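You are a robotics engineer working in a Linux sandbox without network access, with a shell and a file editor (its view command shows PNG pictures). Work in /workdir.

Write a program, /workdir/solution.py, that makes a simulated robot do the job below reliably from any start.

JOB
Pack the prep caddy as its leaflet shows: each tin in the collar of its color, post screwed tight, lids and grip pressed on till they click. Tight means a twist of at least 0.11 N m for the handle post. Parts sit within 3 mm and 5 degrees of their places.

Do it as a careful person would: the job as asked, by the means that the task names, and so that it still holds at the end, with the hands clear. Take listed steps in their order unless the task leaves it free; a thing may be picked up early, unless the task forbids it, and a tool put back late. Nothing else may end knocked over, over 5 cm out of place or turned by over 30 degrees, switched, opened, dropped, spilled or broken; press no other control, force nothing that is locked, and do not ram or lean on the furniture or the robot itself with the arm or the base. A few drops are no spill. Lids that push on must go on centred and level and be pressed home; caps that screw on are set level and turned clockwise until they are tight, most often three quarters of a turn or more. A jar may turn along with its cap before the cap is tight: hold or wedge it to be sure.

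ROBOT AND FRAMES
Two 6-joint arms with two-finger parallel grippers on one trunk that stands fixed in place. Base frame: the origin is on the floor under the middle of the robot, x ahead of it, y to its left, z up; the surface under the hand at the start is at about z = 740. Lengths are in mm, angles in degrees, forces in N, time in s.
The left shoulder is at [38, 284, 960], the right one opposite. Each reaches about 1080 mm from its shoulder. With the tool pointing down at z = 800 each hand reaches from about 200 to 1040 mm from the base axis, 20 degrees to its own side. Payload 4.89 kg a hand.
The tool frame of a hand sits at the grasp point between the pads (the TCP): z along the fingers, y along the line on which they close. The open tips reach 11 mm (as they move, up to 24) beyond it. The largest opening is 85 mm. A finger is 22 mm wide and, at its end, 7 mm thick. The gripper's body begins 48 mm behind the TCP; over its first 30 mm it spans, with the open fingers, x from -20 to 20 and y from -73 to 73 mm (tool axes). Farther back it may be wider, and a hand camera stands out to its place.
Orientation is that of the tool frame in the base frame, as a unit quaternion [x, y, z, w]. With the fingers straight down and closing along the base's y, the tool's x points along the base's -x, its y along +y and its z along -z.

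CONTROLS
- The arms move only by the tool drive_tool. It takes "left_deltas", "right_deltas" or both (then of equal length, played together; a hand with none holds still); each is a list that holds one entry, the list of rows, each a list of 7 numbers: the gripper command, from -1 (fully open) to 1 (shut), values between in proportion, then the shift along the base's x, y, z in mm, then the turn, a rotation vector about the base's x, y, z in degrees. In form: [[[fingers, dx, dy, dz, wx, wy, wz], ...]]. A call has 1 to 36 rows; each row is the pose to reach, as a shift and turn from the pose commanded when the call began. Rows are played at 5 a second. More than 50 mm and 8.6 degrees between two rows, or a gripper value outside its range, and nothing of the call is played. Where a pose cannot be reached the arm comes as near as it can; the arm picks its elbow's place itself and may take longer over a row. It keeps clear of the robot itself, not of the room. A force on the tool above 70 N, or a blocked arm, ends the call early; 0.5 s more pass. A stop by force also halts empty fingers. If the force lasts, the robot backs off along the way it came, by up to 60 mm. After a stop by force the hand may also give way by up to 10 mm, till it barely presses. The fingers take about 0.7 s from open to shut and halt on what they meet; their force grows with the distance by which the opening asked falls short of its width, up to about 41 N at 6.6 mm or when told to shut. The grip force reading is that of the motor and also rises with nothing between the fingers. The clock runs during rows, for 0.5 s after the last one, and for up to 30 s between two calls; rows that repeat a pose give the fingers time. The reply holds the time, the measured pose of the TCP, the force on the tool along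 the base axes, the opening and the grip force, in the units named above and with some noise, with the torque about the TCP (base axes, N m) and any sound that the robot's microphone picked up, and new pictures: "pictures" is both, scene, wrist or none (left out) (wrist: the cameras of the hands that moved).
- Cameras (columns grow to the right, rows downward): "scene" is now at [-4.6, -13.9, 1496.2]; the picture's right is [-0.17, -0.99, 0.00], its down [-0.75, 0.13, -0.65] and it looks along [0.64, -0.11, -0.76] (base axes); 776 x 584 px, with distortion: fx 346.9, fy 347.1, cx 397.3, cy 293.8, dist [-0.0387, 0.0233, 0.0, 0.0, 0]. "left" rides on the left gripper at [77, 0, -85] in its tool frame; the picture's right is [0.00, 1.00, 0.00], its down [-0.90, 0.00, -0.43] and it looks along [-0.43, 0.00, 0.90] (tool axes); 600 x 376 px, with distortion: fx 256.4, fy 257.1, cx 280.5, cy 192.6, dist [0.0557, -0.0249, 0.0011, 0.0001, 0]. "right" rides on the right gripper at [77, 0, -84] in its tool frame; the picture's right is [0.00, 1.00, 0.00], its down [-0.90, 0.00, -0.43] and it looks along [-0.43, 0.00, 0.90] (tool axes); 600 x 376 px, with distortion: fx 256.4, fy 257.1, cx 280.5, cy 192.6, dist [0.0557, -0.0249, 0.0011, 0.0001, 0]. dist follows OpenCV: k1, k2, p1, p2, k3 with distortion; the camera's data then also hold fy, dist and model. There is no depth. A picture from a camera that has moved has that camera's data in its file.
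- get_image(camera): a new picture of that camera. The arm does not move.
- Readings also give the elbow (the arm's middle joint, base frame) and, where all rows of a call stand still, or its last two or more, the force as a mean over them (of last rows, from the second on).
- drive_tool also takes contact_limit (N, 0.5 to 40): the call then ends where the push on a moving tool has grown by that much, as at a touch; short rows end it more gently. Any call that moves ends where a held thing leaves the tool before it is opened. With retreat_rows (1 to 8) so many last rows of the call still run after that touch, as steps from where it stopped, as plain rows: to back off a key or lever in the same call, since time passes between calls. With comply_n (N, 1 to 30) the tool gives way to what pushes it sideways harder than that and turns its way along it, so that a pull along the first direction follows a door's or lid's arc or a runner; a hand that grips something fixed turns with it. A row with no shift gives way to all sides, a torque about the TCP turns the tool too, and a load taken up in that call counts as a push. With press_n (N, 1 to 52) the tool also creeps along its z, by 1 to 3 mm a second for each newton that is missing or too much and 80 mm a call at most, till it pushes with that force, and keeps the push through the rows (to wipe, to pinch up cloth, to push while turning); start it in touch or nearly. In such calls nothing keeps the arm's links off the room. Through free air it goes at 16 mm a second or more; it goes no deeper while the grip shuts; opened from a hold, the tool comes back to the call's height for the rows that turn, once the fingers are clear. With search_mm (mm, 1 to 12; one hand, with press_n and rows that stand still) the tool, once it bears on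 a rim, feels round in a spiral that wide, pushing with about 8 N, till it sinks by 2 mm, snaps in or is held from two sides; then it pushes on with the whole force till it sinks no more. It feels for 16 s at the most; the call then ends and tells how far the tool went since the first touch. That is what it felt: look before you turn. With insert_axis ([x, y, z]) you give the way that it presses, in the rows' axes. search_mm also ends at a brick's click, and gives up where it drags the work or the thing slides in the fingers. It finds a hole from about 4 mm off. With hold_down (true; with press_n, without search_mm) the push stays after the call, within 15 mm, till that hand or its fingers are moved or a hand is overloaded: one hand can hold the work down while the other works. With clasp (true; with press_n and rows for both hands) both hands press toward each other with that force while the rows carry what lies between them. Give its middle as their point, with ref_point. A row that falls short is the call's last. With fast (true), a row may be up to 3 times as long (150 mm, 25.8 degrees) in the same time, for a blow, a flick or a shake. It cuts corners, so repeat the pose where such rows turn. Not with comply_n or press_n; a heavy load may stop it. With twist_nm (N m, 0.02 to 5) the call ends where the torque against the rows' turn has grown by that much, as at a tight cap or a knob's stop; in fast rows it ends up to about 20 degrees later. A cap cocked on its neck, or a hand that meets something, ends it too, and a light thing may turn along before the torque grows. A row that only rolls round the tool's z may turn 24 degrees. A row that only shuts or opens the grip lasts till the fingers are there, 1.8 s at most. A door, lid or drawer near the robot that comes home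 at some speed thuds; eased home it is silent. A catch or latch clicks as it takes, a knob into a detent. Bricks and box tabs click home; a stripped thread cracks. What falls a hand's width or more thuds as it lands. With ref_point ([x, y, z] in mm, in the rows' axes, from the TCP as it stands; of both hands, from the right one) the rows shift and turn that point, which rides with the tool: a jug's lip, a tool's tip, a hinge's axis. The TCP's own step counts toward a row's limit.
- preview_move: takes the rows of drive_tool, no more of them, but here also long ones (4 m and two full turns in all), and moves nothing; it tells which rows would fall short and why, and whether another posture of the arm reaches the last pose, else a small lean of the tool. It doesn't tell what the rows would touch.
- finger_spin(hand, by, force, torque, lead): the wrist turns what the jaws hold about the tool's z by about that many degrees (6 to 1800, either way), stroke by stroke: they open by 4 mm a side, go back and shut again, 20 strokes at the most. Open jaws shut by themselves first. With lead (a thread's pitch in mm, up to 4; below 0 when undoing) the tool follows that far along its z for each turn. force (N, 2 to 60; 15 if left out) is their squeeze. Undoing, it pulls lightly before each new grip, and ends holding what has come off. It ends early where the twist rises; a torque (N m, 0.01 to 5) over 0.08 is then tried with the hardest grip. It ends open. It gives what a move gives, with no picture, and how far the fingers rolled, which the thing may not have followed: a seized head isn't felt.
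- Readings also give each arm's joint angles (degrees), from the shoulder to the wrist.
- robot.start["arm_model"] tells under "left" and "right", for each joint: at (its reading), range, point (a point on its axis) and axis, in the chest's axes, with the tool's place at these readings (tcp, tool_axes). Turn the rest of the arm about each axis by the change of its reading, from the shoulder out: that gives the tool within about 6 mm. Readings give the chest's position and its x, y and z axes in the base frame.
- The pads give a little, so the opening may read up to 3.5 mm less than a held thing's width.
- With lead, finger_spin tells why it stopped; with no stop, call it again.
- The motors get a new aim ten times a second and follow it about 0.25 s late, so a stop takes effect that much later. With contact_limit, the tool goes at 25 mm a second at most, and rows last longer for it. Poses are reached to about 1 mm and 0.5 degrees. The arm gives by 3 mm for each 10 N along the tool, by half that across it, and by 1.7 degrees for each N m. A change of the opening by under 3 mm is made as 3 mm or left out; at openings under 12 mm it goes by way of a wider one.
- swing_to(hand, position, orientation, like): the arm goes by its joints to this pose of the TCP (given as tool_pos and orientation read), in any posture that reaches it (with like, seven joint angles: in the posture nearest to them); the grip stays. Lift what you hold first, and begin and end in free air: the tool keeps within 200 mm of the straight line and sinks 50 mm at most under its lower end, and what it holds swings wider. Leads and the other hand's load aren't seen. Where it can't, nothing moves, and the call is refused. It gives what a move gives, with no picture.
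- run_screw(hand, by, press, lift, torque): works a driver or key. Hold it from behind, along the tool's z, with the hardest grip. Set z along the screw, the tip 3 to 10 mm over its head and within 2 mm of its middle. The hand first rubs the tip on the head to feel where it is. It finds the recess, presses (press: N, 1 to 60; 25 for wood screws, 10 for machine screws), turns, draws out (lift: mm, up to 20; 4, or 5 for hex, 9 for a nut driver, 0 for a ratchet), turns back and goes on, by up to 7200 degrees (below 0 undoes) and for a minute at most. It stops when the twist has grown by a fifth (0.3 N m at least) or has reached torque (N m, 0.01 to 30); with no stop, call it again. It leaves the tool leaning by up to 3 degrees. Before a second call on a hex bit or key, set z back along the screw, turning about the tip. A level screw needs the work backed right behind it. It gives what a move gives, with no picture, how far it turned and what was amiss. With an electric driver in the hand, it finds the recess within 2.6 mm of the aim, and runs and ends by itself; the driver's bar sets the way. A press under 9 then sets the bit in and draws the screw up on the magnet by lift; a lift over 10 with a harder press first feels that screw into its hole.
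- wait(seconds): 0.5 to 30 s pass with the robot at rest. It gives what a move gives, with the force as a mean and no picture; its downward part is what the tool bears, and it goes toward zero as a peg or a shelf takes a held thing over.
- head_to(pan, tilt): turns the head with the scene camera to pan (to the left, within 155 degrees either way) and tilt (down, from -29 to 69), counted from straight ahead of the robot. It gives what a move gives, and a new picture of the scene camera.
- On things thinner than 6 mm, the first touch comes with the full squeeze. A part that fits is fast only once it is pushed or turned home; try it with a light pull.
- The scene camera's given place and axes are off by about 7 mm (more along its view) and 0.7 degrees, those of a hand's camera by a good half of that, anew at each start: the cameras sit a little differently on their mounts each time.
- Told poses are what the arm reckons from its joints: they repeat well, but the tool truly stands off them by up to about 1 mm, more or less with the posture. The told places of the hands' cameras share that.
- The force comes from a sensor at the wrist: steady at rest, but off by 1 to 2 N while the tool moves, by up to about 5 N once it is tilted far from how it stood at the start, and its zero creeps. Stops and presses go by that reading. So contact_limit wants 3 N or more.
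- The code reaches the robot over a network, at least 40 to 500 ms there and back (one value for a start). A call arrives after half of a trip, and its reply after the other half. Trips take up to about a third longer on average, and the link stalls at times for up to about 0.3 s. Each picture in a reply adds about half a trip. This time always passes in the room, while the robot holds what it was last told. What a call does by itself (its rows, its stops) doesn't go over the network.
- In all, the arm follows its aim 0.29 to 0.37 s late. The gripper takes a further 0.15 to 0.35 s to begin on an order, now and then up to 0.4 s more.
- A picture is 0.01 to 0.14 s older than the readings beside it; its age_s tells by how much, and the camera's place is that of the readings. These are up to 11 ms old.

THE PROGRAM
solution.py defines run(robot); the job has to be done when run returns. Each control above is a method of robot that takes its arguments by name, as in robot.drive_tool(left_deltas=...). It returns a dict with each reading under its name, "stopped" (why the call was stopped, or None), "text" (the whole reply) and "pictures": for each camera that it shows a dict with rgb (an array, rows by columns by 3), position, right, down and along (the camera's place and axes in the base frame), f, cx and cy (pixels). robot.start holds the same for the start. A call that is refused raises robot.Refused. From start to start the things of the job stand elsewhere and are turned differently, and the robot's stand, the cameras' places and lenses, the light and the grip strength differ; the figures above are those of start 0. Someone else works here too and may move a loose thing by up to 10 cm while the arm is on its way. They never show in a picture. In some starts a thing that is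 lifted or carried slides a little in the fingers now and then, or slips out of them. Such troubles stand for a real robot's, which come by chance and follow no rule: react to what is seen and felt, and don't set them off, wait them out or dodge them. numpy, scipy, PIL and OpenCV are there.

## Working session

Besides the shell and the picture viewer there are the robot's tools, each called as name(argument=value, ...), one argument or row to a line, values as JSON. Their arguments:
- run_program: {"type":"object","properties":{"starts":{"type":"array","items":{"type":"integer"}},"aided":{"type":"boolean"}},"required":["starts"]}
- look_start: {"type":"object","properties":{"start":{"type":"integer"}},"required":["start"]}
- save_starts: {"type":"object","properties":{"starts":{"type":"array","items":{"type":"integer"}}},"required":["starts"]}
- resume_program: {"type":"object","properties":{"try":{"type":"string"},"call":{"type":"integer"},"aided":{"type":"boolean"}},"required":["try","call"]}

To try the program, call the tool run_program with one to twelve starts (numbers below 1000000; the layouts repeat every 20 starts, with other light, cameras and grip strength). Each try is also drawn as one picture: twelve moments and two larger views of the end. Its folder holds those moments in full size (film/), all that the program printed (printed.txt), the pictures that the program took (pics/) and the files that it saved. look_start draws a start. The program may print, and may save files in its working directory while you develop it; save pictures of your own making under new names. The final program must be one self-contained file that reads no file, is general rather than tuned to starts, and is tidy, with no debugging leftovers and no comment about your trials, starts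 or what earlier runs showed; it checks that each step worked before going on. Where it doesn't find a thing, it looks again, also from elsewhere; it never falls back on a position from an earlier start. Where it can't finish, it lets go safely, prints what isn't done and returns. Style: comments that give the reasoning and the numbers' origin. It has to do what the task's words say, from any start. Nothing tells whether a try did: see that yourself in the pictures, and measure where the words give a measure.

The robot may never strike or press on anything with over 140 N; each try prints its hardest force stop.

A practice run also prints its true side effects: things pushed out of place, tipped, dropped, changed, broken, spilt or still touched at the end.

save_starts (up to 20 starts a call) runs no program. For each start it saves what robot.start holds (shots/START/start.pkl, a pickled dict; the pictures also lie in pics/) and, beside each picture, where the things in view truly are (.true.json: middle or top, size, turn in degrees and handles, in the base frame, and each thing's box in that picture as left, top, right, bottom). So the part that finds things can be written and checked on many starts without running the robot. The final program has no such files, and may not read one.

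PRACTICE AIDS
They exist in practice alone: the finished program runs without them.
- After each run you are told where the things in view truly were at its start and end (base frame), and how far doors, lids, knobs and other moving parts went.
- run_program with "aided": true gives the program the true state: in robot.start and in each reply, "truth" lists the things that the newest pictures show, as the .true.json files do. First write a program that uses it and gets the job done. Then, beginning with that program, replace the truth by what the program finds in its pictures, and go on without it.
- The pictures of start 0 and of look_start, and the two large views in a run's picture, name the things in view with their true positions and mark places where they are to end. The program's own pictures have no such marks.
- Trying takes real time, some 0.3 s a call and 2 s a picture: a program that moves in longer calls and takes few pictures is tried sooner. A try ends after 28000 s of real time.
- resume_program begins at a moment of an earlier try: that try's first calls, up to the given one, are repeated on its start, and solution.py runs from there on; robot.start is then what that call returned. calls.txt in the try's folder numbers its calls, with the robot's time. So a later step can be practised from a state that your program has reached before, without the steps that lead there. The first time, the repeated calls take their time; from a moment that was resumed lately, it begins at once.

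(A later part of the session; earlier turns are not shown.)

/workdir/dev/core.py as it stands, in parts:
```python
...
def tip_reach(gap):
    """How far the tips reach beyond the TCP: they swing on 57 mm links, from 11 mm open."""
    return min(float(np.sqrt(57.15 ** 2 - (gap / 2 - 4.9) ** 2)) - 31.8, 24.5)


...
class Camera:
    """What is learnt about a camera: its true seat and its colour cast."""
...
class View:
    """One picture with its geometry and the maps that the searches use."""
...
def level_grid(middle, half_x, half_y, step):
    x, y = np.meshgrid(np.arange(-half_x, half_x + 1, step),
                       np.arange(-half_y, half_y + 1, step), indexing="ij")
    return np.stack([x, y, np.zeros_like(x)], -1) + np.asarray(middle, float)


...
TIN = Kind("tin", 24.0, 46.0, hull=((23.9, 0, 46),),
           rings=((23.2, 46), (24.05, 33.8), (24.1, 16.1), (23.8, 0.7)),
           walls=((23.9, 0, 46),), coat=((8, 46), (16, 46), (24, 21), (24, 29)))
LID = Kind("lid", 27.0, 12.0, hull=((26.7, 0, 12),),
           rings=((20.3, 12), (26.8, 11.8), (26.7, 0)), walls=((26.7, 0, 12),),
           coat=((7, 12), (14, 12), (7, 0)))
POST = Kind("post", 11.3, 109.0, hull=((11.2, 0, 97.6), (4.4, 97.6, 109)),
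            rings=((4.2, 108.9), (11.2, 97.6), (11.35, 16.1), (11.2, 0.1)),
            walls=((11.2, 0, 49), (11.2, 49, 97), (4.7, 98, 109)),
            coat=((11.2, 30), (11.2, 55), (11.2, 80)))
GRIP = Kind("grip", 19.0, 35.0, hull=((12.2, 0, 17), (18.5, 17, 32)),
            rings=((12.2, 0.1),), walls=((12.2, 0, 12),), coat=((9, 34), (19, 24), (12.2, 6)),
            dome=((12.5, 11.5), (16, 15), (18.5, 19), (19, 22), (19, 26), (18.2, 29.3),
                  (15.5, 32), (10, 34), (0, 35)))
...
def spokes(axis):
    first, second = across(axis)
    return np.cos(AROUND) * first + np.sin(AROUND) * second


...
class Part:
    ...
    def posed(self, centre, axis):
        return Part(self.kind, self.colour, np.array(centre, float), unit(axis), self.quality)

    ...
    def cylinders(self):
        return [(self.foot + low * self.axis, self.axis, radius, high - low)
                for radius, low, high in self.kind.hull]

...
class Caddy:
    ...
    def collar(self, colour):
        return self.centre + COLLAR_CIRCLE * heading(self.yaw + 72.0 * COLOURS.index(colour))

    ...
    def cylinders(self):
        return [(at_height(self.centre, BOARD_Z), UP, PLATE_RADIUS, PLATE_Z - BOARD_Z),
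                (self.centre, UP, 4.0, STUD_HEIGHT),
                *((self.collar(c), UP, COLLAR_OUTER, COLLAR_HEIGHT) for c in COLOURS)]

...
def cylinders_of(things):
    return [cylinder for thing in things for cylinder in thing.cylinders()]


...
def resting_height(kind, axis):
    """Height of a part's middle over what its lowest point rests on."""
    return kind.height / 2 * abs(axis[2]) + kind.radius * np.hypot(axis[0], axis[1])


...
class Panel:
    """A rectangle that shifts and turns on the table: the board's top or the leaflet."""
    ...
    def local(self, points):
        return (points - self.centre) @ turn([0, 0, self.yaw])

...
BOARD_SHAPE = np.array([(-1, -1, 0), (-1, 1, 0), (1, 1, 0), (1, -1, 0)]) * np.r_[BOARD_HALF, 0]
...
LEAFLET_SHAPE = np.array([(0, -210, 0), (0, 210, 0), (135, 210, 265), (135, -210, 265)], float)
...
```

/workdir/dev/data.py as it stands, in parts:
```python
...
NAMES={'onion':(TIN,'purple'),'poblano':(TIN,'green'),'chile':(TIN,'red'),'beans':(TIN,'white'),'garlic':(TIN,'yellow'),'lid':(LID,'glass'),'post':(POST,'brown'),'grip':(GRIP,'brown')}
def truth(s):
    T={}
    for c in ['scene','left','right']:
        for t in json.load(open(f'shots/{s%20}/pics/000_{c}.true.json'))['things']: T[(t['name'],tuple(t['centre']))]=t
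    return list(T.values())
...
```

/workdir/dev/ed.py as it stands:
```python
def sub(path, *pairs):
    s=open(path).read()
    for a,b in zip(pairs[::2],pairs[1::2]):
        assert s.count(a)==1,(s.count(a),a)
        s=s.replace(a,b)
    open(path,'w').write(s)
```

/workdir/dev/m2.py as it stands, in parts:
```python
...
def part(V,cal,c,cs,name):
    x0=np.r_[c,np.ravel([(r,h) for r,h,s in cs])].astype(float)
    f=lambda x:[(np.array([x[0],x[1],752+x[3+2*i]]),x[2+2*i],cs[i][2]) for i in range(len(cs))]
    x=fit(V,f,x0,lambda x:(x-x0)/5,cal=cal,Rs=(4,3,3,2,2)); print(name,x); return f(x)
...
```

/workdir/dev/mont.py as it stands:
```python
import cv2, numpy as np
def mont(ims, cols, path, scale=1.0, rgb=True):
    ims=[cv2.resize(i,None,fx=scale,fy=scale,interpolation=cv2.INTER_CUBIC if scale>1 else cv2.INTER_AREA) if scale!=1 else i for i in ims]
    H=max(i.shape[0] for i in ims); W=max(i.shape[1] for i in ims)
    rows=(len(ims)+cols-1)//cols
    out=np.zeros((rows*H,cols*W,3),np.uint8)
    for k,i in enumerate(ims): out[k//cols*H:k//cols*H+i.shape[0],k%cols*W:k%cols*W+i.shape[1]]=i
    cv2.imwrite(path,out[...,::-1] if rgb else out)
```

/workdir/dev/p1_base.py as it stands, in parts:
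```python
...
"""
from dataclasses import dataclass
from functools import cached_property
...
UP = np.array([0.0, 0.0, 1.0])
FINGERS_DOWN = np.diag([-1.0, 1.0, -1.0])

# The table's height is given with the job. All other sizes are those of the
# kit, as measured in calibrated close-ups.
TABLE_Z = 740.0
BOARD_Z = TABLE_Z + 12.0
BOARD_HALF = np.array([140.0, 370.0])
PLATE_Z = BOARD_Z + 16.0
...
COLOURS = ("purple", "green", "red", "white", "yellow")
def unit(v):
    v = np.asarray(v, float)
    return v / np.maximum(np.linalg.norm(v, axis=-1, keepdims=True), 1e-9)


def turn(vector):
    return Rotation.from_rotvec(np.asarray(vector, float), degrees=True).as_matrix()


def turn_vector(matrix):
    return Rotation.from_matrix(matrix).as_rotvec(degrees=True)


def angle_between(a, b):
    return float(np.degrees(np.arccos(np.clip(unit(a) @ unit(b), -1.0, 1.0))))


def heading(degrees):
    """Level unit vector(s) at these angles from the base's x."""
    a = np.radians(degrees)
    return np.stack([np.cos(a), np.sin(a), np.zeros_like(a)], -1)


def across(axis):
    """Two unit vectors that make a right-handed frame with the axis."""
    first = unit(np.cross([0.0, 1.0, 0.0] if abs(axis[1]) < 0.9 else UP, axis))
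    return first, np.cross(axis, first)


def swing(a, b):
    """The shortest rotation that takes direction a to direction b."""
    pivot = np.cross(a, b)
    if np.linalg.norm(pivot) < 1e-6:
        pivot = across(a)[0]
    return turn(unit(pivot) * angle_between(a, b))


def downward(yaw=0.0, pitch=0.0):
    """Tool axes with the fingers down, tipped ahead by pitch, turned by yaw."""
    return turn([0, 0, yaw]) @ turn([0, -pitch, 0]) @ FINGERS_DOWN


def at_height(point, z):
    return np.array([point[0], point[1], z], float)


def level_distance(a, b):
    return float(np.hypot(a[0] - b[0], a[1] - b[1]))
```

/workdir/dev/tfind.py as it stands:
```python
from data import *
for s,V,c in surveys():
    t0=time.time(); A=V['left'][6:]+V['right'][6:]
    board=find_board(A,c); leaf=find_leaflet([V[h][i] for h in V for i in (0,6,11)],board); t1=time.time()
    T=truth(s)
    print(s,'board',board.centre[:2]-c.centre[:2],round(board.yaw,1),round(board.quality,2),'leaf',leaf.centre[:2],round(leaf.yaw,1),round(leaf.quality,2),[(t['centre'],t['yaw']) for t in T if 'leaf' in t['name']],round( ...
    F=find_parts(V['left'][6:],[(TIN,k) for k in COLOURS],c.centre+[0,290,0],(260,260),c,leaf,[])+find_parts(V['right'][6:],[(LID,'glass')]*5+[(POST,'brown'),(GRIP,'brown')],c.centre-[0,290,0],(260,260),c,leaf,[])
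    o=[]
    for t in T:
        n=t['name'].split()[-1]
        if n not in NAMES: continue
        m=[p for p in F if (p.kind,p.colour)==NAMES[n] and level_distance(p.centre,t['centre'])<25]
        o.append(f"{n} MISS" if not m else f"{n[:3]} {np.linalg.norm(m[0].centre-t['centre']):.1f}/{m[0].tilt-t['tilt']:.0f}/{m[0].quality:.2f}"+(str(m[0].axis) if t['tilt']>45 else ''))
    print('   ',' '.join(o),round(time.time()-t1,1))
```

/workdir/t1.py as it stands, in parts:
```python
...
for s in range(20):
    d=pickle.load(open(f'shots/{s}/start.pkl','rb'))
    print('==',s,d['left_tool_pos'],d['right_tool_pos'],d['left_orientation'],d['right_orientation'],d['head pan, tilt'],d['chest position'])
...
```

```bash
cd /workdir
cat > dev/p5_arm.py <<'E'
# ---------------------------------------------------------------- the arms

class Setback(Exception):
    """A step didn't go as it should; the part is looked for and taken anew."""


class Linkage:
    """An arm's kinematics from the robot's own model, for many poses at once."""

    ELBOW, WRIST, ROLL = 3, 5, 6

    def __init__(self, model, chest_position, chest_axes):
        frame = np.array(chest_axes, float)
        self.home = np.array(model["at"], float)
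        self.limits = np.array(model["range"], float)
        self.points = chest_position + np.array([*model["point"], model["tcp"]]) @ frame
        self.axes = unit(np.array([*model["axis"], *model["tool_axes"]]) @ frame)
        self.roll_sign = np.sign(self.axes[self.ROLL] @ self.axes[-1])

    def forward(self, joints):
        """Points of the joints and the TCP; axes of the joints and the tool."""
        points = np.tile(self.points, (len(joints), 1, 1))
        axes = np.tile(self.axes, (len(joints), 1, 1))
        for j in range(self.ROLL, -1, -1):
            spin = turn((joints[:, j] - self.home[j])[:, None] * self.axes[j]).transpose(0, 2, 1)
            points[:, j + 1:] = (points[:, j + 1:] - self.points[j]) @ spin + self.points[j]
            axes[:, j + 1:] = axes[:, j + 1:] @ spin
        return points, axes

    def solve(self, positions, tools):
        """Joint angles and joint places for tool poses, and which of them are in reach."""
        joints = np.tile(self.home, (len(positions), 1))
        lever = 200.0       # weighs the tool's direction against its place
        for _ in range(16):
            points, axes = self.forward(joints)
            miss = np.hstack([positions - points[:, -1], lever * (tools[:, :, 2] - axes[:, -1])])
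            hinges = axes[:, :self.ROLL]
            rates = np.dstack([np.cross(hinges, points[:, -1:] - points[:, :self.ROLL]),
                               lever * np.cross(hinges, axes[:, -1:])])
            step = np.degrees(np.linalg.solve(rates @ rates.transpose(0, 2, 1) + 50 * np.eye(6),
                                              rates @ miss[..., None]))[..., 0]
            joints[:, :self.ROLL] += step / np.maximum(abs(step).max(1, keepdims=True) / 20, 1)
            # With the elbow bent by 18 degrees, 10 mm of reach are left: more than
            # the model's 6 mm of error.
            joints[:, self.ELBOW] = np.maximum(joints[:, self.ELBOW], 18)
        roll = np.degrees(np.arctan2((tools[:, :, 0] * axes[:, -2]).sum(1),
                                     (tools[:, :, 0] * axes[:, -3]).sum(1)))
        joints[:, self.ROLL] = (joints[:, self.ROLL] + self.roll_sign * roll + 180) % 360 - 180
        moving = self.limits[:, 0] < self.limits[:, 1]
        spare = np.minimum(joints - self.limits[:, 0], self.limits[:, 1] - joints)[:, moving]
        # Near a straight wrist, small turns of the tool need wide swings of the joints.
        bent = np.sin(np.radians(joints[:, self.WRIST])) > 0.35
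        return joints, points, (np.linalg.norm(miss, axis=1) < 1) & (spare.min(1) > 8) & bent


def eased(count):
    """Fractions of a move that starts and ends gently; its top speed is 1.5 of the mean."""
    t = np.arange(1, count + 1) / count
    return t * t * (3 - 2 * t)


class Arm:
    """One hand: its moves, fingers and camera."""

    def __init__(self, robot, name):
        start = robot.start
        self.robot, self.name = robot, name
        self.side = 1 if name == "left" else -1
        self.linkage = Linkage(start["arm_model"][name], start["chest position"],
                               start["chest axes"])
        self.camera = Camera()
        self.reply = start
        self.aim = self.position, self.axes     # the commanded pose, which rows count from
        self.fingers = 1 - 2 * min(self.gap / FULL_GAP, 1)
        self.held_width = None
        self.sounds = []

    @property
    def position(self):
        return np.array(self.reply[f"{self.name}_tool_pos"], float)

    @property
    def axes(self):
        return Rotation.from_quat(self.reply[f"{self.name}_orientation"]).as_matrix()

    @property
    def gap(self):
        return self.reply[f"{self.name}_finger_gap"]

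    def take(self, reply, aim=None):
        """Take in a reply. Without an aim, the call has left the tool where it reads."""
        self.reply = reply
        if reply.get("heard"):
            self.sounds.append(str(reply["heard"]))
        position, axes = aim or (self.position, self.axes)
        # Poses are reached with some scatter, so the tally only leans toward a reading.
        self.aim = (position + 0.15 * (self.position - position),
                    turn(0.15 * turn_vector(self.axes @ axes.T)) @ axes)
        # The pads may read 3.5 mm under a held thing's width.
        if self.held_width and self.gap < self.held_width - 6:
            self.held_width = None
            raise Setback("it slipped out of the fingers")
        return reply

    def play(self, poses, **options):
        """Play poses as rows. True if the tool got to the last one."""
        position, axes = self.aim
        rows = [[float(x) for x in (self.fingers, *(p - position), *turn_vector(a @ axes.T))]
                for p, a in poses]
        reply = self.robot.drive_tool(**{f"{self.name}_deltas": [rows]}, **options)
        miss = np.linalg.norm(reply[f"{self.name}_tool_pos"] - poses[-1][0])
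        arrived = not reply["stopped"] and miss < 3 and "press_n" not in options
        self.take(reply, poses[-1] if arrived else None)
        return arrived

    def path(self, *stations, step=45.0):
        """Poses from here through the stations, within the limits of a row."""
        stations = [self.aim, *stations]
        rolls = self.linkage.solve(*map(np.array, zip(*stations)))[0][:, Linkage.ROLL]
        poses = []
        for (p0, a0), (p1, a1), change in zip(stations, stations[1:], np.diff(rolls)):
            tip = turn_vector(swing(a0[:, 2], a1[:, 2]))
            roll = turn_vector((turn(tip) @ a0).T @ a1)[2]
            # Roll the way round that keeps the last joint inside its range.
            roll += 360 * np.round((self.linkage.roll_sign * change - roll) / 360)
            rows = 1.5 * max(np.linalg.norm(p1 - p0) / step, np.linalg.norm([*tip, roll]) / 8.2)
            poses += [(p0 + t * (p1 - p0), turn(t * tip) @ a0 @ turn([0, 0, t * roll]))
                      for t in eased(int(rows) + 1)]
        return poses

    def move(self, *stations, step=45.0):
        # The last pose is repeated, as the arm follows a third of a second late.
        poses = self.path(*stations, step=step)
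        poses += poses[-1:]
        while poses:
            # A call has 36 rows at most; its turn is kept under half a circle.
            turned = [np.linalg.norm(turn_vector(a @ self.aim[1].T)) > 160 for _, a in poses[:35]]
            count = (turned + [True]).index(True) + 1
            if not self.play(poses[:count]):
                reason = self.reply["stopped"] or "out of reach"
                self.play([self.aim] * 4)       # lets the fingers show whether they are empty
                raise Setback(f"a move ended early: {reason}")
            poses = poses[count:]

    def feel(self, position, limit=5.0):
        """Go slowly to a place. True if something was touched on the way."""
        start, axes = self.aim
        count = min(int(np.linalg.norm(position - start) / 3) + 1, 36)
        poses = [(start + (position - start) * (i + 1) / count, axes) for i in range(count)]
        return not self.play(poses, contact_limit=limit)

    def press(self, force, **options):
        self.play([self.aim] * 8, press_n=force, insert_axis=[0, 0, -1], **options)

    def open_to(self, gap):
        fingers = 1 - 2 * min(gap / FULL_GAP, 1)
        self.held_width = None
        if fingers != self.fingers:
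            self.fingers = fingers
            self.play([self.aim])

    def grip(self, width):
        self.open_to(0)
        if not -4 < self.gap - width < 2.5:
            raise Setback(f"the fingers shut to {self.gap} mm, not {width:.0f}")
        self.held_width = width

    def look(self):
        picture = self.robot.get_image(camera=self.name)["pictures"][self.name]
        return View(picture, self.camera, (self.position, self.axes, self.gap))


E
cat > dev/p6_plan.py <<'E'
# ---------------------------------------------------------------- planning

def hand_balls(gap):
    """The hand as balls (x, y, z, radius) in tool axes; the pads are bare points."""
    half, tip = gap / 2, tip_reach(gap)
    finger = [(x, half + out, tip - back, 0) for x in (-11, 0, 11)
              for back, out in ((0, 0), (0, 7), (12, 9), (24, 11), (36, 12))]
    finger += [(x, half + out, tip - 48, 11) for x in (-8, 8) for out in (8, 21)]
    finger += [(0, 53, -68, 21), (0, 27, -68, 21)]
    body = [(0, 0, -68, 21), (0, 0, -110, 42), (0, 0, -150, 44), (0, 0, -195, 48)]
    camera = [(82, 0, -97, 30), (50, 0, -115, 25)]
    return np.array(finger + [(x, -y, z, r) for x, y, z, r in finger] + body + camera, float)


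def part_balls(part):
    """Bare points round a part, in the frame that its pose is given in."""
    points = [foot + h * axis + radius * spokes(axis)[::6]
              for foot, axis, radius, length in part.cylinders() for h in (0, length / 2, length)]
    return np.pad(np.vstack(points), ((0, 0), (0, 1)))


def outside(*overhangs):
    """Distance from a body, given how far a point lies beyond each of its faces."""
    overhangs = np.array(overhangs)
    return np.linalg.norm(np.maximum(overhangs, 0), axis=0) + np.minimum(overhangs.max(0), 0)


class Scene:
    """Where everything was last seen."""

    def __init__(self, caddy):
        self.caddy = caddy
        self.board = self.leaflet = None
        self.loose = []
        self.fitted = []        # (kind, colour of the collar, if any)
        self.pins = []

    def seat(self, kind, colour=None):
        """A part as it sits when it is home; lid and grip overlap what bears them."""
        base = self.caddy.collar(colour) if colour else self.caddy.centre
        rise = {TIN: 0.0, LID: TIN.height - 9.0, POST: 0.0, GRIP: POST.height - 11.0}[kind]
        return Part(kind, colour_of(kind, colour), base + (rise + kind.height / 2) * UP, UP)

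    def parts(self, but=None):
        return [p for p in self.loose if p is not but] + [self.seat(*job) for job in self.fitted]

    def beyond_board(self, points):
        """How far points lie outside the board's edge, seen from above."""
        return outside(*np.moveaxis(abs(self.board.local(points)[..., :2]) - BOARD_HALF, -1, 0))

    def above_floor(self, points):
        return np.minimum(points[..., 2] - TABLE_Z,
                          outside(self.beyond_board(points), points[..., 2] - BOARD_Z))

    def from_things(self, points, but=None):
        x, y, z = np.moveaxis(self.leaflet.local(points), -1, 0)
        run, half_width, rise = LEAFLET_SHAPE[2]
        distance = outside((z * run - x * rise) / np.hypot(run, rise), abs(y) - half_width, z - rise)
        # The leaflet's stand is 193 mm deep; what lies behind it hasn't been looked at.
        distance = np.minimum(distance, 193 - x)
        for foot, axis, radius, length in cylinders_of([self.caddy, *self.parts(but)]) + self.pins:
            height = (points - foot) @ axis
            out = np.linalg.norm(points - foot - height[..., None] * axis, axis=-1)
            distance = np.minimum(distance, outside(out - radius, abs(height - length / 2) - length / 2))
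        return distance

    def room(self, arm, positions, tools, balls, but=None):
        """Free millimetres round hand and wrist at each pose; -99 where it can't be taken."""
        _, joints, in_reach = arm.linkage.solve(positions, tools)
        points = positions[:, None] + balls[:, :3] @ tools.transpose(0, 2, 1)
        # The wrist's housings: at its first two joints, and behind the tool.
        wrist = np.stack([joints[:, 4], joints[:, 5], positions - 250 * tools[:, :, 2]], 1)
        points, radii = np.hstack([points, wrist]), np.r_[balls[:, 3], 70, 70, 62]
        over_floor = self.above_floor(points) - np.where(radii > 0, radii + 5, 0.3)
        free = (self.from_things(points, but) - radii).min(1)
        return np.where(in_reach & (over_floor.min(1) > 0), free, -99.0)

    def free_spots(self, part):
        """Level, open places on the board or just before it, the handiest first."""
        grid = level_grid(self.board.centre - [70, 0, 0], 150, 320, 20).reshape(-1, 3)
        edge = self.beyond_board(grid)
        grid[:, 2] = np.where(edge > 0, TABLE_Z, BOARD_Z)
        free = self.from_things(np.c_[grid[:, :2], np.full(len(grid), BOARD_Z + 6)], part)
        size = np.hypot(part.kind.radius, part.kind.height / 2)
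        cost = (np.linalg.norm(grid - part.centre, axis=1) - 4 * np.minimum(free, 110)
                + 0.5 * np.linalg.norm(grid - self.caddy.centre, axis=1))
        spots = []
        for i in np.argsort(cost):
            if (abs(edge[i]) > size + 20 and free[i] > size + 25
                    and all(level_distance(grid[i], s) > 90 for s in spots)):
                spots.append(grid[i])
        return spots[:5]


def colour_of(kind, collar):
    return {TIN: collar, LID: "glass"}.get(kind, "brown")


@dataclass
class Plan:
    """One carry: the tool's poses where it takes the part and where it leaves it."""
    arm: Arm
    pick: tuple
    gap: float
    place: tuple
    goal: Part
    cost: float


# Height on the axis at which the pads hold a part, and how far the tips go past it.
# The tips stay above the collars with a tin and above the lids with the post.
HOLDS = {TIN: (30.0, 11.0), LID: (8.0, 6.0), POST: (78.0, 15.0), GRIP: (24.0, 14.0)}
LET_GO = 10.0            # the fingers open by this much to leave a part
STEEPEST = 56.0          # beyond this lean the hand's body meets the table


def holding_poses(part, pitches):
    """Tool poses round a part's axis, for each pitch about the closing line.

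    Flat pads hold a round part at any such pitch. So the same grip can take a
    part that leans or lies, or reach a far collar with the hand leaning.
    """
    kind = part.kind
    level = np.cross(part.axis, UP) if 3 < part.tilt < 177 else across(part.axis)[1]
    closing = turn(np.arange(0, 360, 15)[:, None] * part.axis) @ unit(level)
    straight = np.stack([np.cross(closing, -part.axis), closing,
                         np.broadcast_to(-part.axis, closing.shape)], -1)
    tools = straight @ turn(pitches[:, None] * [0, 1, 0])[:, None]
    height, bite = HOLDS[kind]
    sin, cos = abs(np.sin(np.radians(pitches))), np.cos(np.radians(pitches))
    # The pads' corners, 11 mm to each side, keep 2 mm from whatever the part rests on.
    depth = np.where(cos > 0, height, kind.height - height)
    bite = np.minimum(bite, (depth - 2 - 11 * sin) / np.maximum(abs(cos), 0.01))
    bite = np.where(sin < 0.5, bite, np.minimum(
        bite, (kind.radius - 2 - 11 * abs(cos)) / np.maximum(sin, 0.01)))
    back = (tip_reach(2 * kind.radius) - bite)[:, None, None]
    return part.foot + height * part.axis - back * tools[..., 2], tools


def pose_costs(scene, arm, part, pose, pitches, gap):
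    """Poses that hold the part as it is in pose, and how awkward each one is."""
    positions, tools = holding_poses(pose, pitches)
    lean = np.degrees(np.arccos(np.clip(-tools[..., 2, 2], -1, 1)))
    usable = lean < STEEPEST
    # The fingers come and go along the tool's axis, and shut in between.
    balls = np.vstack([hand_balls(2 * part.kind.radius),
                       *(hand_balls(gap) - [0, 0, back, 0] for back in (0, 35))])
    room = np.full(lean.shape, -99.0)
    if usable.any():
        at, axes = positions[usable], tools[usable]
        above = arm.linkage.solve(at + 70 * UP, axes)[2]
        room[usable] = np.where(above, scene.room(arm, at, axes, balls, part), -99.0)
    yaw = np.degrees(np.arccos(np.clip(tools[..., 1, 1], -1, 1)))
    cost = 2 * np.maximum(14 - room, 0) + 0.004 * lean ** 2 + 0.04 * yaw
    return positions, tools, np.where(room > 2, cost, np.inf)


def plan_carry(scene, arm, part, goal, most_pitch):
    """The best way for an arm to bring a part into the goal's pose, or None."""
    pitches = np.arange(-most_pitch, most_pitch + 1, 7.5)
    width = 2 * part.kind.radius
    place = pose_costs(scene, arm, part, goal, pitches, width + LET_GO)
    plans = []
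    for margin, penalty in ((22, 0), (12, 6)):
        pick = pose_costs(scene, arm, part, part, pitches, width + margin)
        cost = pick[2].min(1) + place[2].min(1) + 0.3 * np.minimum(abs(pitches), 30) + penalty
        i = cost.argmin()
        a, b = pick[2][i].argmin(), place[2][i].argmin()
        plans.append(Plan(arm, (pick[0][i, a], pick[1][i, a]), width + margin,
                          (place[0][i, b], place[1][i, b]), goal, cost[i]))
    return cheapest(plans)


def cheapest(plans):
    return min((p for p in plans if p and np.isfinite(p.cost)), key=lambda p: p.cost, default=None)


def plan_fitting(scene, arms, part, seat):
    """A carry straight to the seat. The pitch is kept small, or a push would turn the part."""
    arms = sorted(arms, key=lambda arm: arm.side * (scene.caddy.centre[1] - part.centre[1]))
    for arm in arms:
        plan = plan_carry(scene, arm, part, seat, 22.5)
        if plan:
            return plan
    return None


def plan_restaging(scene, arms, part, seat, may_lay=True):
    """A carry to a free place from which the part can go on.

    It is stood upright if the hand can do that. Otherwise it is laid down with
    its top toward the robot, where a leaning hand can take it.
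    """
    arms = sorted(arms, key=lambda arm: arm.side * (scene.caddy.centre[1] - part.centre[1]))
    spots = scene.free_spots(part)
    for axes in ([UP], heading(np.array([120.0, 180.0, 240.0])))[:1 + may_lay]:
        for arm in arms:
            for spot in spots:
                goals = [part.posed(spot + resting_height(part.kind, a) * UP, a) for a in axes]
                plans = [plan_carry(scene, arm, part, goal, 180) for goal in goals]
                for plan in filter(None, plans):
                    after = copy(scene)
                    after.loose = [plan.goal if p is part else p for p in scene.loose]
                    onward = (plan_fitting(after, arms, plan.goal, seat) if plan.goal.tilt < 1 else
                              plan_restaging(after, [arm], plan.goal, seat, may_lay=False))
                    plan.cost += onward.cost if onward else np.inf
                if cheapest(plans):
                    return cheapest(plans)
    return None


E
python3 - <<'E'
import sys; sys.path.insert(0,'dev')
from ed import sub
sub('dev/p1_base.py','from dataclasses import','from copy import copy\nfrom dataclasses import','FINGERS_DOWN = np.diag([-1.0, 1.0, -1.0])\n','FINGERS_DOWN = np.diag([-1.0, 1.0, -1.0])\nFULL_GAP = 85.0\n')
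E
cat > dev/tplan.py <<'E'
from data import *
class Rb: pass
def mkscene(s):
    T=truth(s); post=[t for t in T if 'post' in t['name']][0]; c=at_height(np.array(post['centre'])+[-85,160,0],PLATE_Z)
    sc=Scene(Caddy(c,180.)); sc.board=Panel(BOARD_SHAPE,at_height(c,BOARD_Z)); sc.leaflet=Panel(LEAFLET_SHAPE,at_height(c+[150,0,0],TABLE_Z))
    for t in T:
        n=t['name'].split()[-1]
        if n=='leaflet': sc.leaflet.centre=at_height(np.array(t['centre'])-[95,0,0],TABLE_Z)
        if n not in NAMES: continue
        p=np.array(t['centre']); d=abs(p-c)[:2]-BOARD_HALF; o=np.zeros(3); o[d.argmax()]=np.sign((p-c)[d.argmax()])
        a=np.radians(t['tilt']); sc.loose.append(Part(*NAMES[n],p,np.sin(a)*o+np.cos(a)*UP))
    return sc
def desc(pl,part):
    f=lambda R:f"l{angle_between(R[:,2],-UP):.0f}y{np.degrees(np.arctan2(-R[0,1],R[1,1])):.0f}"
    return f"{pl.arm.name[0]}:{f(pl.pick[1])}>{f(pl.place[1])} g{pl.gap:.0f} c{pl.cost:.0f}"
if __name__=='__main__':
  for s in range(20):
    r=Rb(); r.start=pickle.load(open(f'shots/{s}/start.pkl','rb')); arms=[Arm(r,'left'),Arm(r,'right')]; sc=mkscene(s); o=[]; t0=time.time()
    if s==0: print(arms[1].linkage.solve(np.array([[720,-30.7,960.6]]),downward(0,45)[None])[0],'[26.1, 33.4, 0.0, 96.2, 171.4, 108.1, 19.3]')
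    for job in [(TIN,c) for c in COLOURS]+[(LID,c) for c in COLOURS]+[(POST,None),(GRIP,None)]:
        seat=sc.seat(*job); part=[p for p in sc.loose if (p.kind,p.colour)==(seat.kind,seat.colour)][0]; txt=f'{part}(T{part.tilt:.0f})'
        for i in range(4):
            pl=plan_fitting(sc,arms,part,seat)
            if pl: txt+=' '+desc(pl,part); break
            pl=plan_restaging(sc,arms,part,seat)
            if not pl: txt+=' NOPLAN'; break
            txt+=' via '+desc(pl,part)+str((pl.goal.centre-sc.caddy.centre).round()); sc.loose[sc.loose.index(part)]=part=pl.goal
        if not pl or pl.cost>12 or 'via' in txt: o.append(txt)
        sc.loose.remove(part); sc.fitted.append(job)
    print(s,round(time.time()-t0,1),'; '.join(o))
E
sed -i 's/sc.loose\[sc.loose.index(part)\]=part=pl.goal/k=sc.loose.index(part); sc.loose[k]=part=pl.goal/' dev/tplan.py
cat dev/p[1-6]_*.py > dev/core.py; python3 dev/tplan.py
```

```text
[[ 26.15  33.38   0.    96.23 171.53 108.16  19.14]] [26.1, 33.4, 0.0, 96.2, 171.4, 108.1, 19.3]
0 2.4 purple tin(T0) l:l0y-0>l0y-0 g70 c14; green tin(T0) l:l0y45>l0y-0 g70 c16; red tin(T0) l:l0y-0>l0y-0 g70 c14; white tin(T0) l:l0y-0>l0y-0 g70 c14; yellow tin(T0) l:l0y-0>l0y-0 g70 c14; lid(T17) r:l17y-0>l0y-0 g76 c23; lid(T21) r:l21y-0>l0y-0 g76 c24; lid(T0) r:l0y-0>l0y-0 g76 c22; lid(T18) r:l18y46>l0y-0 g76 c25; lid(T0) r:l0y-0>l0y-0 g76 c22
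1 2.1 purple tin(T0) l:l0y-0>l0y-0 g70 c14; green tin(T0) l:l0y-0>l0y-0 g70 c14; red tin(T0) l:l0y-0>l0y-0 g70 c14; white tin(T0) l:l0y-0>l0y-0 g70 c14; yellow tin(T0) l:l0y-0>l0y-0 g70 c14; lid(T0) r:l0y30>l0y-0 g76 c23; lid(T0) r:l0y-0>l0y-0 g76 c22; lid(T0) r:l0y-0>l0y-0 g76 c22; lid(T0) r:l0y-0>l0y-0 g76 c22; lid(T19) r:l19y29>l0y-0 g76 c24
2 7.4 purple tin(T0) l:l0y-0>l0y-0 g70 c14; green tin(T0) l:l8y-0>l8y-0 g70 c19; red tin(T0) l:l15y-0>l15y-0 g70 c25; white tin(T88) via l:l18y-1>l8y120 g70 c65[ 80. 300.   8.] via l:l45y120>l45y-0 g70 c49[ 80. 300.   7.] l:l8y-0>l8y-0 g70 c19; yellow tin(T0) l:l0y-0>l0y-0 g70 c14; lid(T22) r:l22y-0>l0y-0 g76 c24; lid(T0) r:l0y15>l0y-0 g76 c22; lid(T0) r:l0y-0>l0y-0 g76 c22; lid(T19) r:l19y-61>l0y-0 g76 c26; lid(T0) r:l0y-0>l0y-0 g76 c22
3 2.0 purple tin(T19) l:l19y-0>l0y-0 g70 c16; green tin(T0) l:l0y15>l0y-0 g70 c15; red tin(T21) l:l21y-0>l0y-0 g70 c17; white tin(T0) l:l0y-0>l0y-0 g70 c14; yellow tin(T0) l:l0y-0>l0y-0 g70 c14; lid(T0) r:l0y-0>l0y-0 g76 c22; lid(T0) r:l0y-0>l0y-0 g76 c22; lid(T19) r:l19y14>l0y-0 g76 c24; lid(T0) r:l0y-0>l0y-0 g76 c22; lid(T0) r:l0y-0>l0y-0 g76 c22
4 2.0 purple tin(T0) l:l0y-0>l0y-0 g70 c14; green tin(T0) l:l0y-0>l0y-0 g70 c14; red tin(T0) l:l0y-0>l0y-0 g70 c14; white tin(T20) l:l5y0>l15y-0 g70 c24; yellow tin(T0) l:l0y-0>l0y-0 g70 c14; lid(T0) r:l0y-0>l0y-0 g76 c22; lid(T0) r:l0y-0>l0y-0 g76 c22; lid(T0) r:l0y-0>l0y-0 g76 c22; lid(T0) r:l8y-0>l8y-0 g76 c24; lid(T0) r:l0y-0>l0y-0 g76 c22
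5 2.6 purple tin(T0) l:l0y-0>l0y-0 g70 c14; green tin(T0) l:l0y-0>l0y-0 g70 c14; red tin(T88) via l:l35y-0>l52y-0 g70 c39[-200.  220.   -5.] l:l0y-0>l0y-0 g70 c14; white tin(T0) l:l0y-0>l0y-0 g70 c14; yellow tin(T0) l:l0y-0>l0y-0 g70 c14; lid(T0) r:l0y-0>l0y-0 g76 c22; lid(T0) r:l0y-0>l0y-0 g76 c22; lid(T0) r:l0y45>l0y-0 g76 c24; lid(T0) r:l0y-0>l0y-0 g76 c22; lid(T0) r:l0y-0>l0y-0 g76 c22
6 2.1 purple tin(T23) l:l23y-0>l0y-0 g70 c16; green tin(T0) l:l0y-0>l0y-0 g70 c14; red tin(T0) l:l0y-0>l0y-0 g70 c14; white tin(T0) l:l0y-0>l0y-0 g70 c14; yellow tin(T0) l:l0y-0>l0y-0 g70 c14; lid(T0) r:l0y-0>l0y-0 g76 c22; lid(T23) r:l23y-0>l0y-0 g76 c24; lid(T0) r:l0y-0>l0y-0 g76 c22; lid(T0) r:l0y-0>l0y-0 g76 c22; lid(T0) r:l0y-0>l0y-0 g76 c22
7 2.6 purple tin(T90) via l:l40y-0>l52y-0 g70 c41[-200.  240.   -5.] l:l0y-0>l0y-0 g70 c14; green tin(T0) l:l0y-0>l0y-0 g70 c14; red tin(T0) l:l0y-0>l0y-0 g70 c14; white tin(T0) l:l0y-0>l0y-0 g70 c14; yellow tin(T0) l:l0y-0>l0y-0 g70 c14; lid(T0) r:l0y-0>l0y-0 g76 c22; lid(T0) r:l0y-0>l0y-0 g76 c22; lid(T0) r:l0y-0>l0y-0 g76 c22; lid(T0) r:l0y-0>l0y-0 g76 c22; lid(T0) r:l0y-0>l0y-0 g76 c22
8 2.2 purple tin(T0) l:l0y-0>l0y-0 g70 c14; green tin(T0) l:l0y-0>l0y-0 g70 c14; red tin(T0) l:l0y-0>l0y-0 g70 c14; white tin(T0) l:l0y-0>l0y-0 g70 c14; yellow tin(T0) l:l0y-0>l0y-0 g70 c14; lid(T0) r:l0y-0>l0y-0 g76 c22; lid(T0) r:l0y-15>l0y-0 g76 c23; lid(T18) r:l18y-0>l0y-0 g76 c23; lid(T0) r:l0y-0>l0y-0 g76 c22; lid(T0) r:l0y-0>l0y-0 g76 c22
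9 7.5 purple tin(T0) l:l0y-0>l0y-0 g70 c14; green tin(T0) l:l0y-0>l0y-0 g70 c14; red tin(T19) l:l19y-0>l0y-0 g70 c16; white tin(T90) via l:l0y-0>l0y120 g70 c56[ 40. 280.   8.] via l:l52y-60>l38y-0 g70 c42[ 40. 260.   7.] l:l0y-0>l0y-0 g70 c14; yellow tin(T0) l:l0y-0>l0y-0 g70 c14; lid(T24) r:l24y-28>l0y-0 g76 c25; lid(T0) r:l0y-0>l0y-0 g76 c22; lid(T0) r:l0y-0>l0y-0 g76 c22; lid(T0) r:l0y-0>l0y-0 g76 c22; lid(T0) r:l0y-0>l0y-0 g76 c22
10 2.1 purple tin(T0) l:l0y-0>l0y-0 g70 c14; green tin(T0) l:l0y-0>l0y-0 g70 c14; red tin(T0) l:l0y-0>l0y-0 g70 c14; white tin(T21) l:l21y-0>l0y-0 g70 c16; yellow tin(T0) l:l0y-0>l0y-0 g70 c14; lid(T0) r:l0y-0>l0y-0 g76 c22; lid(T0) r:l0y-0>l0y-0 g76 c22; lid(T0) r:l0y-0>l0y-0 g76 c22; lid(T0) r:l0y-0>l0y-0 g76 c22; lid(T22) r:l22y47>l0y-0 g76 c26
11 4.0 purple tin(T0) l:l0y-0>l0y-0 g70 c14; green tin(T0) l:l0y30>l0y-0 g70 c15; red tin(T0) l:l0y-0>l0y-0 g70 c14; white tin(T92) via r:l47y-0>l45y-0 g70 c40[-200.  320.   -5.] l:l0y-0>l0y-0 g70 c14; yellow tin(T0) l:l0y-0>l0y-0 g70 c14; lid(T0) r:l0y-0>l0y-0 g76 c22; lid(T0) r:l0y-0>l0y-0 g76 c22; lid(T0) r:l0y-0>l0y-0 g76 c22; lid(T0) r:l0y-0>l0y-0 g76 c22; lid(T0) r:l0y-0>l0y-0 g76 c22
12 2.7 purple tin(T22) l:l12y-28>l15y-0 g70 c26; green tin(T0) l:l0y-0>l0y-0 g70 c14; red tin(T0) l:l0y15>l0y-0 g70 c15; white tin(T92) via l:l47y90>l45y-0 g70 c44[ 80. 300.   7.] l:l0y-0>l0y-0 g70 c14; yellow tin(T0) l:l0y-45>l0y-0 g70 c16; lid(T0) r:l0y-0>l0y-0 g76 c22; lid(T26) r:l26y-0>l0y-0 g76 c25; lid(T0) r:l0y45>l0y-0 g76 c24; lid(T0) r:l0y-0>l0y-0 g76 c22; lid(T0) r:l0y-0>l0y-0 g76 c22
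13 2.2 purple tin(T0) l:l0y-0>l0y-0 g70 c14; green tin(T0) l:l0y-0>l0y-0 g70 c14; red tin(T0) l:l0y-0>l0y-0 g70 c14; white tin(T0) l:l0y-0>l0y-0 g70 c14; yellow tin(T0) l:l0y-15>l0y-0 g70 c15; lid(T0) r:l0y-0>l0y-0 g76 c22; lid(T0) r:l0y-0>l0y-0 g76 c22; lid(T0) r:l0y-0>l0y-0 g76 c22; lid(T0) r:l0y-0>l0y-0 g76 c22; lid(T0) r:l0y-0>l0y-0 g76 c22
14 2.2 purple tin(T0) l:l0y-0>l0y-0 g70 c14; green tin(T0) l:l0y-0>l0y-0 g70 c14; red tin(T22) l:l29y-0>l8y-0 g70 c23; white tin(T0) l:l0y-0>l0y-0 g70 c14; yellow tin(T0) l:l0y-0>l0y-0 g70 c14; lid(T0) r:l0y15>l0y-0 g76 c22; lid(T0) r:l0y-0>l0y-0 g76 c22; lid(T0) r:l0y-0>l0y-0 g76 c22; lid(T18) r:l18y46>l0y-0 g76 c25; lid(T18) r:l12y29>l8y-0 g76 c26
15 2.1 purple tin(T0) l:l0y-0>l0y-0 g70 c14; green tin(T0) l:l0y-0>l0y-0 g70 c14; red tin(T0) l:l0y-0>l0y-0 g70 c14; white tin(T0) l:l0y-0>l0y-0 g70 c14; yellow tin(T0) l:l0y-0>l0y-0 g70 c14; lid(T26) r:l26y-0>l0y-0 g76 c25; lid(T0) r:l0y-0>l0y-0 g76 c22; lid(T0) r:l0y-0>l0y-0 g76 c22; lid(T0) r:l0y-0>l0y-0 g76 c22; lid(T0) r:l0y-0>l0y-0 g76 c22
16 2.1 purple tin(T0) l:l0y-0>l0y-0 g70 c14; green tin(T0) l:l0y-0>l0y-0 g70 c14; red tin(T21) l:l21y-0>l0y-0 g70 c16; white tin(T0) l:l0y-0>l0y-0 g70 c14; yellow tin(T0) l:l0y-0>l0y-0 g70 c14; lid(T0) r:l0y-0>l0y-0 g76 c22; lid(T0) r:l0y-0>l0y-0 g76 c22; lid(T0) r:l0y-0>l0y-0 g76 c22; lid(T0) r:l8y45>l8y-0 g76 c26; lid(T18) r:l3y-0>l15y-0 g76 c27
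17 2.6 purple tin(T0) l:l0y-0>l0y-0 g70 c14; green tin(T0) l:l0y-0>l0y-0 g70 c14; red tin(T0) l:l0y-0>l0y-0 g70 c14; white tin(T90) via l:l45y90>l45y-0 g70 c43[-20. 300.   7.] l:l0y-0>l0y-0 g70 c14; yellow tin(T0) l:l0y-0>l0y-0 g70 c14; lid(T0) r:l0y-0>l0y-0 g76 c22; lid(T0) r:l0y-0>l0y-0 g76 c22; lid(T0) r:l0y-0>l0y-0 g76 c22; lid(T0) r:l0y-0>l0y-0 g76 c22; lid(T0) r:l0y-0>l0y-0 g76 c22
18 1.9 purple tin(T0) l:l0y-0>l0y-0 g70 c14; green tin(T0) l:l0y-0>l0y-0 g70 c14; red tin(T0) l:l8y-0>l8y-0 g70 c19; white tin(T22) l:l0y0>l23y-0 g70 c30; yellow tin(T0) l:l0y-0>l0y-0 g70 c14; lid(T0) r:l0y-0>l0y-0 g76 c22; lid(T0) r:l0y-0>l0y-0 g76 c22; lid(T0) r:l0y-0>l0y-0 g76 c22; lid(T0) r:l0y-0>l0y-0 g76 c22; lid(T0) r:l0y-0>l0y-0 g76 c22
19 1.9 purple tin(T0) l:l0y-0>l0y-0 g70 c14; green tin(T0) l:l0y-0>l0y-0 g70 c14; red tin(T0) l:l0y-0>l0y-0 g70 c14; white tin(T0) l:l0y-0>l0y-0 g70 c14; yellow tin(T0) l:l0y-0>l0y-0 g70 c14; lid(T17) r:l17y-0>l0y-0 g76 c23; lid(T0) r:l0y-0>l0y-0 g76 c22; lid(T0) r:l0y-30>l0y-0 g76 c23; lid(T0) r:l0y-0>l0y-0 g76 c22; lid(T0) r:l0y-0>l0y-0 g76 c22
```

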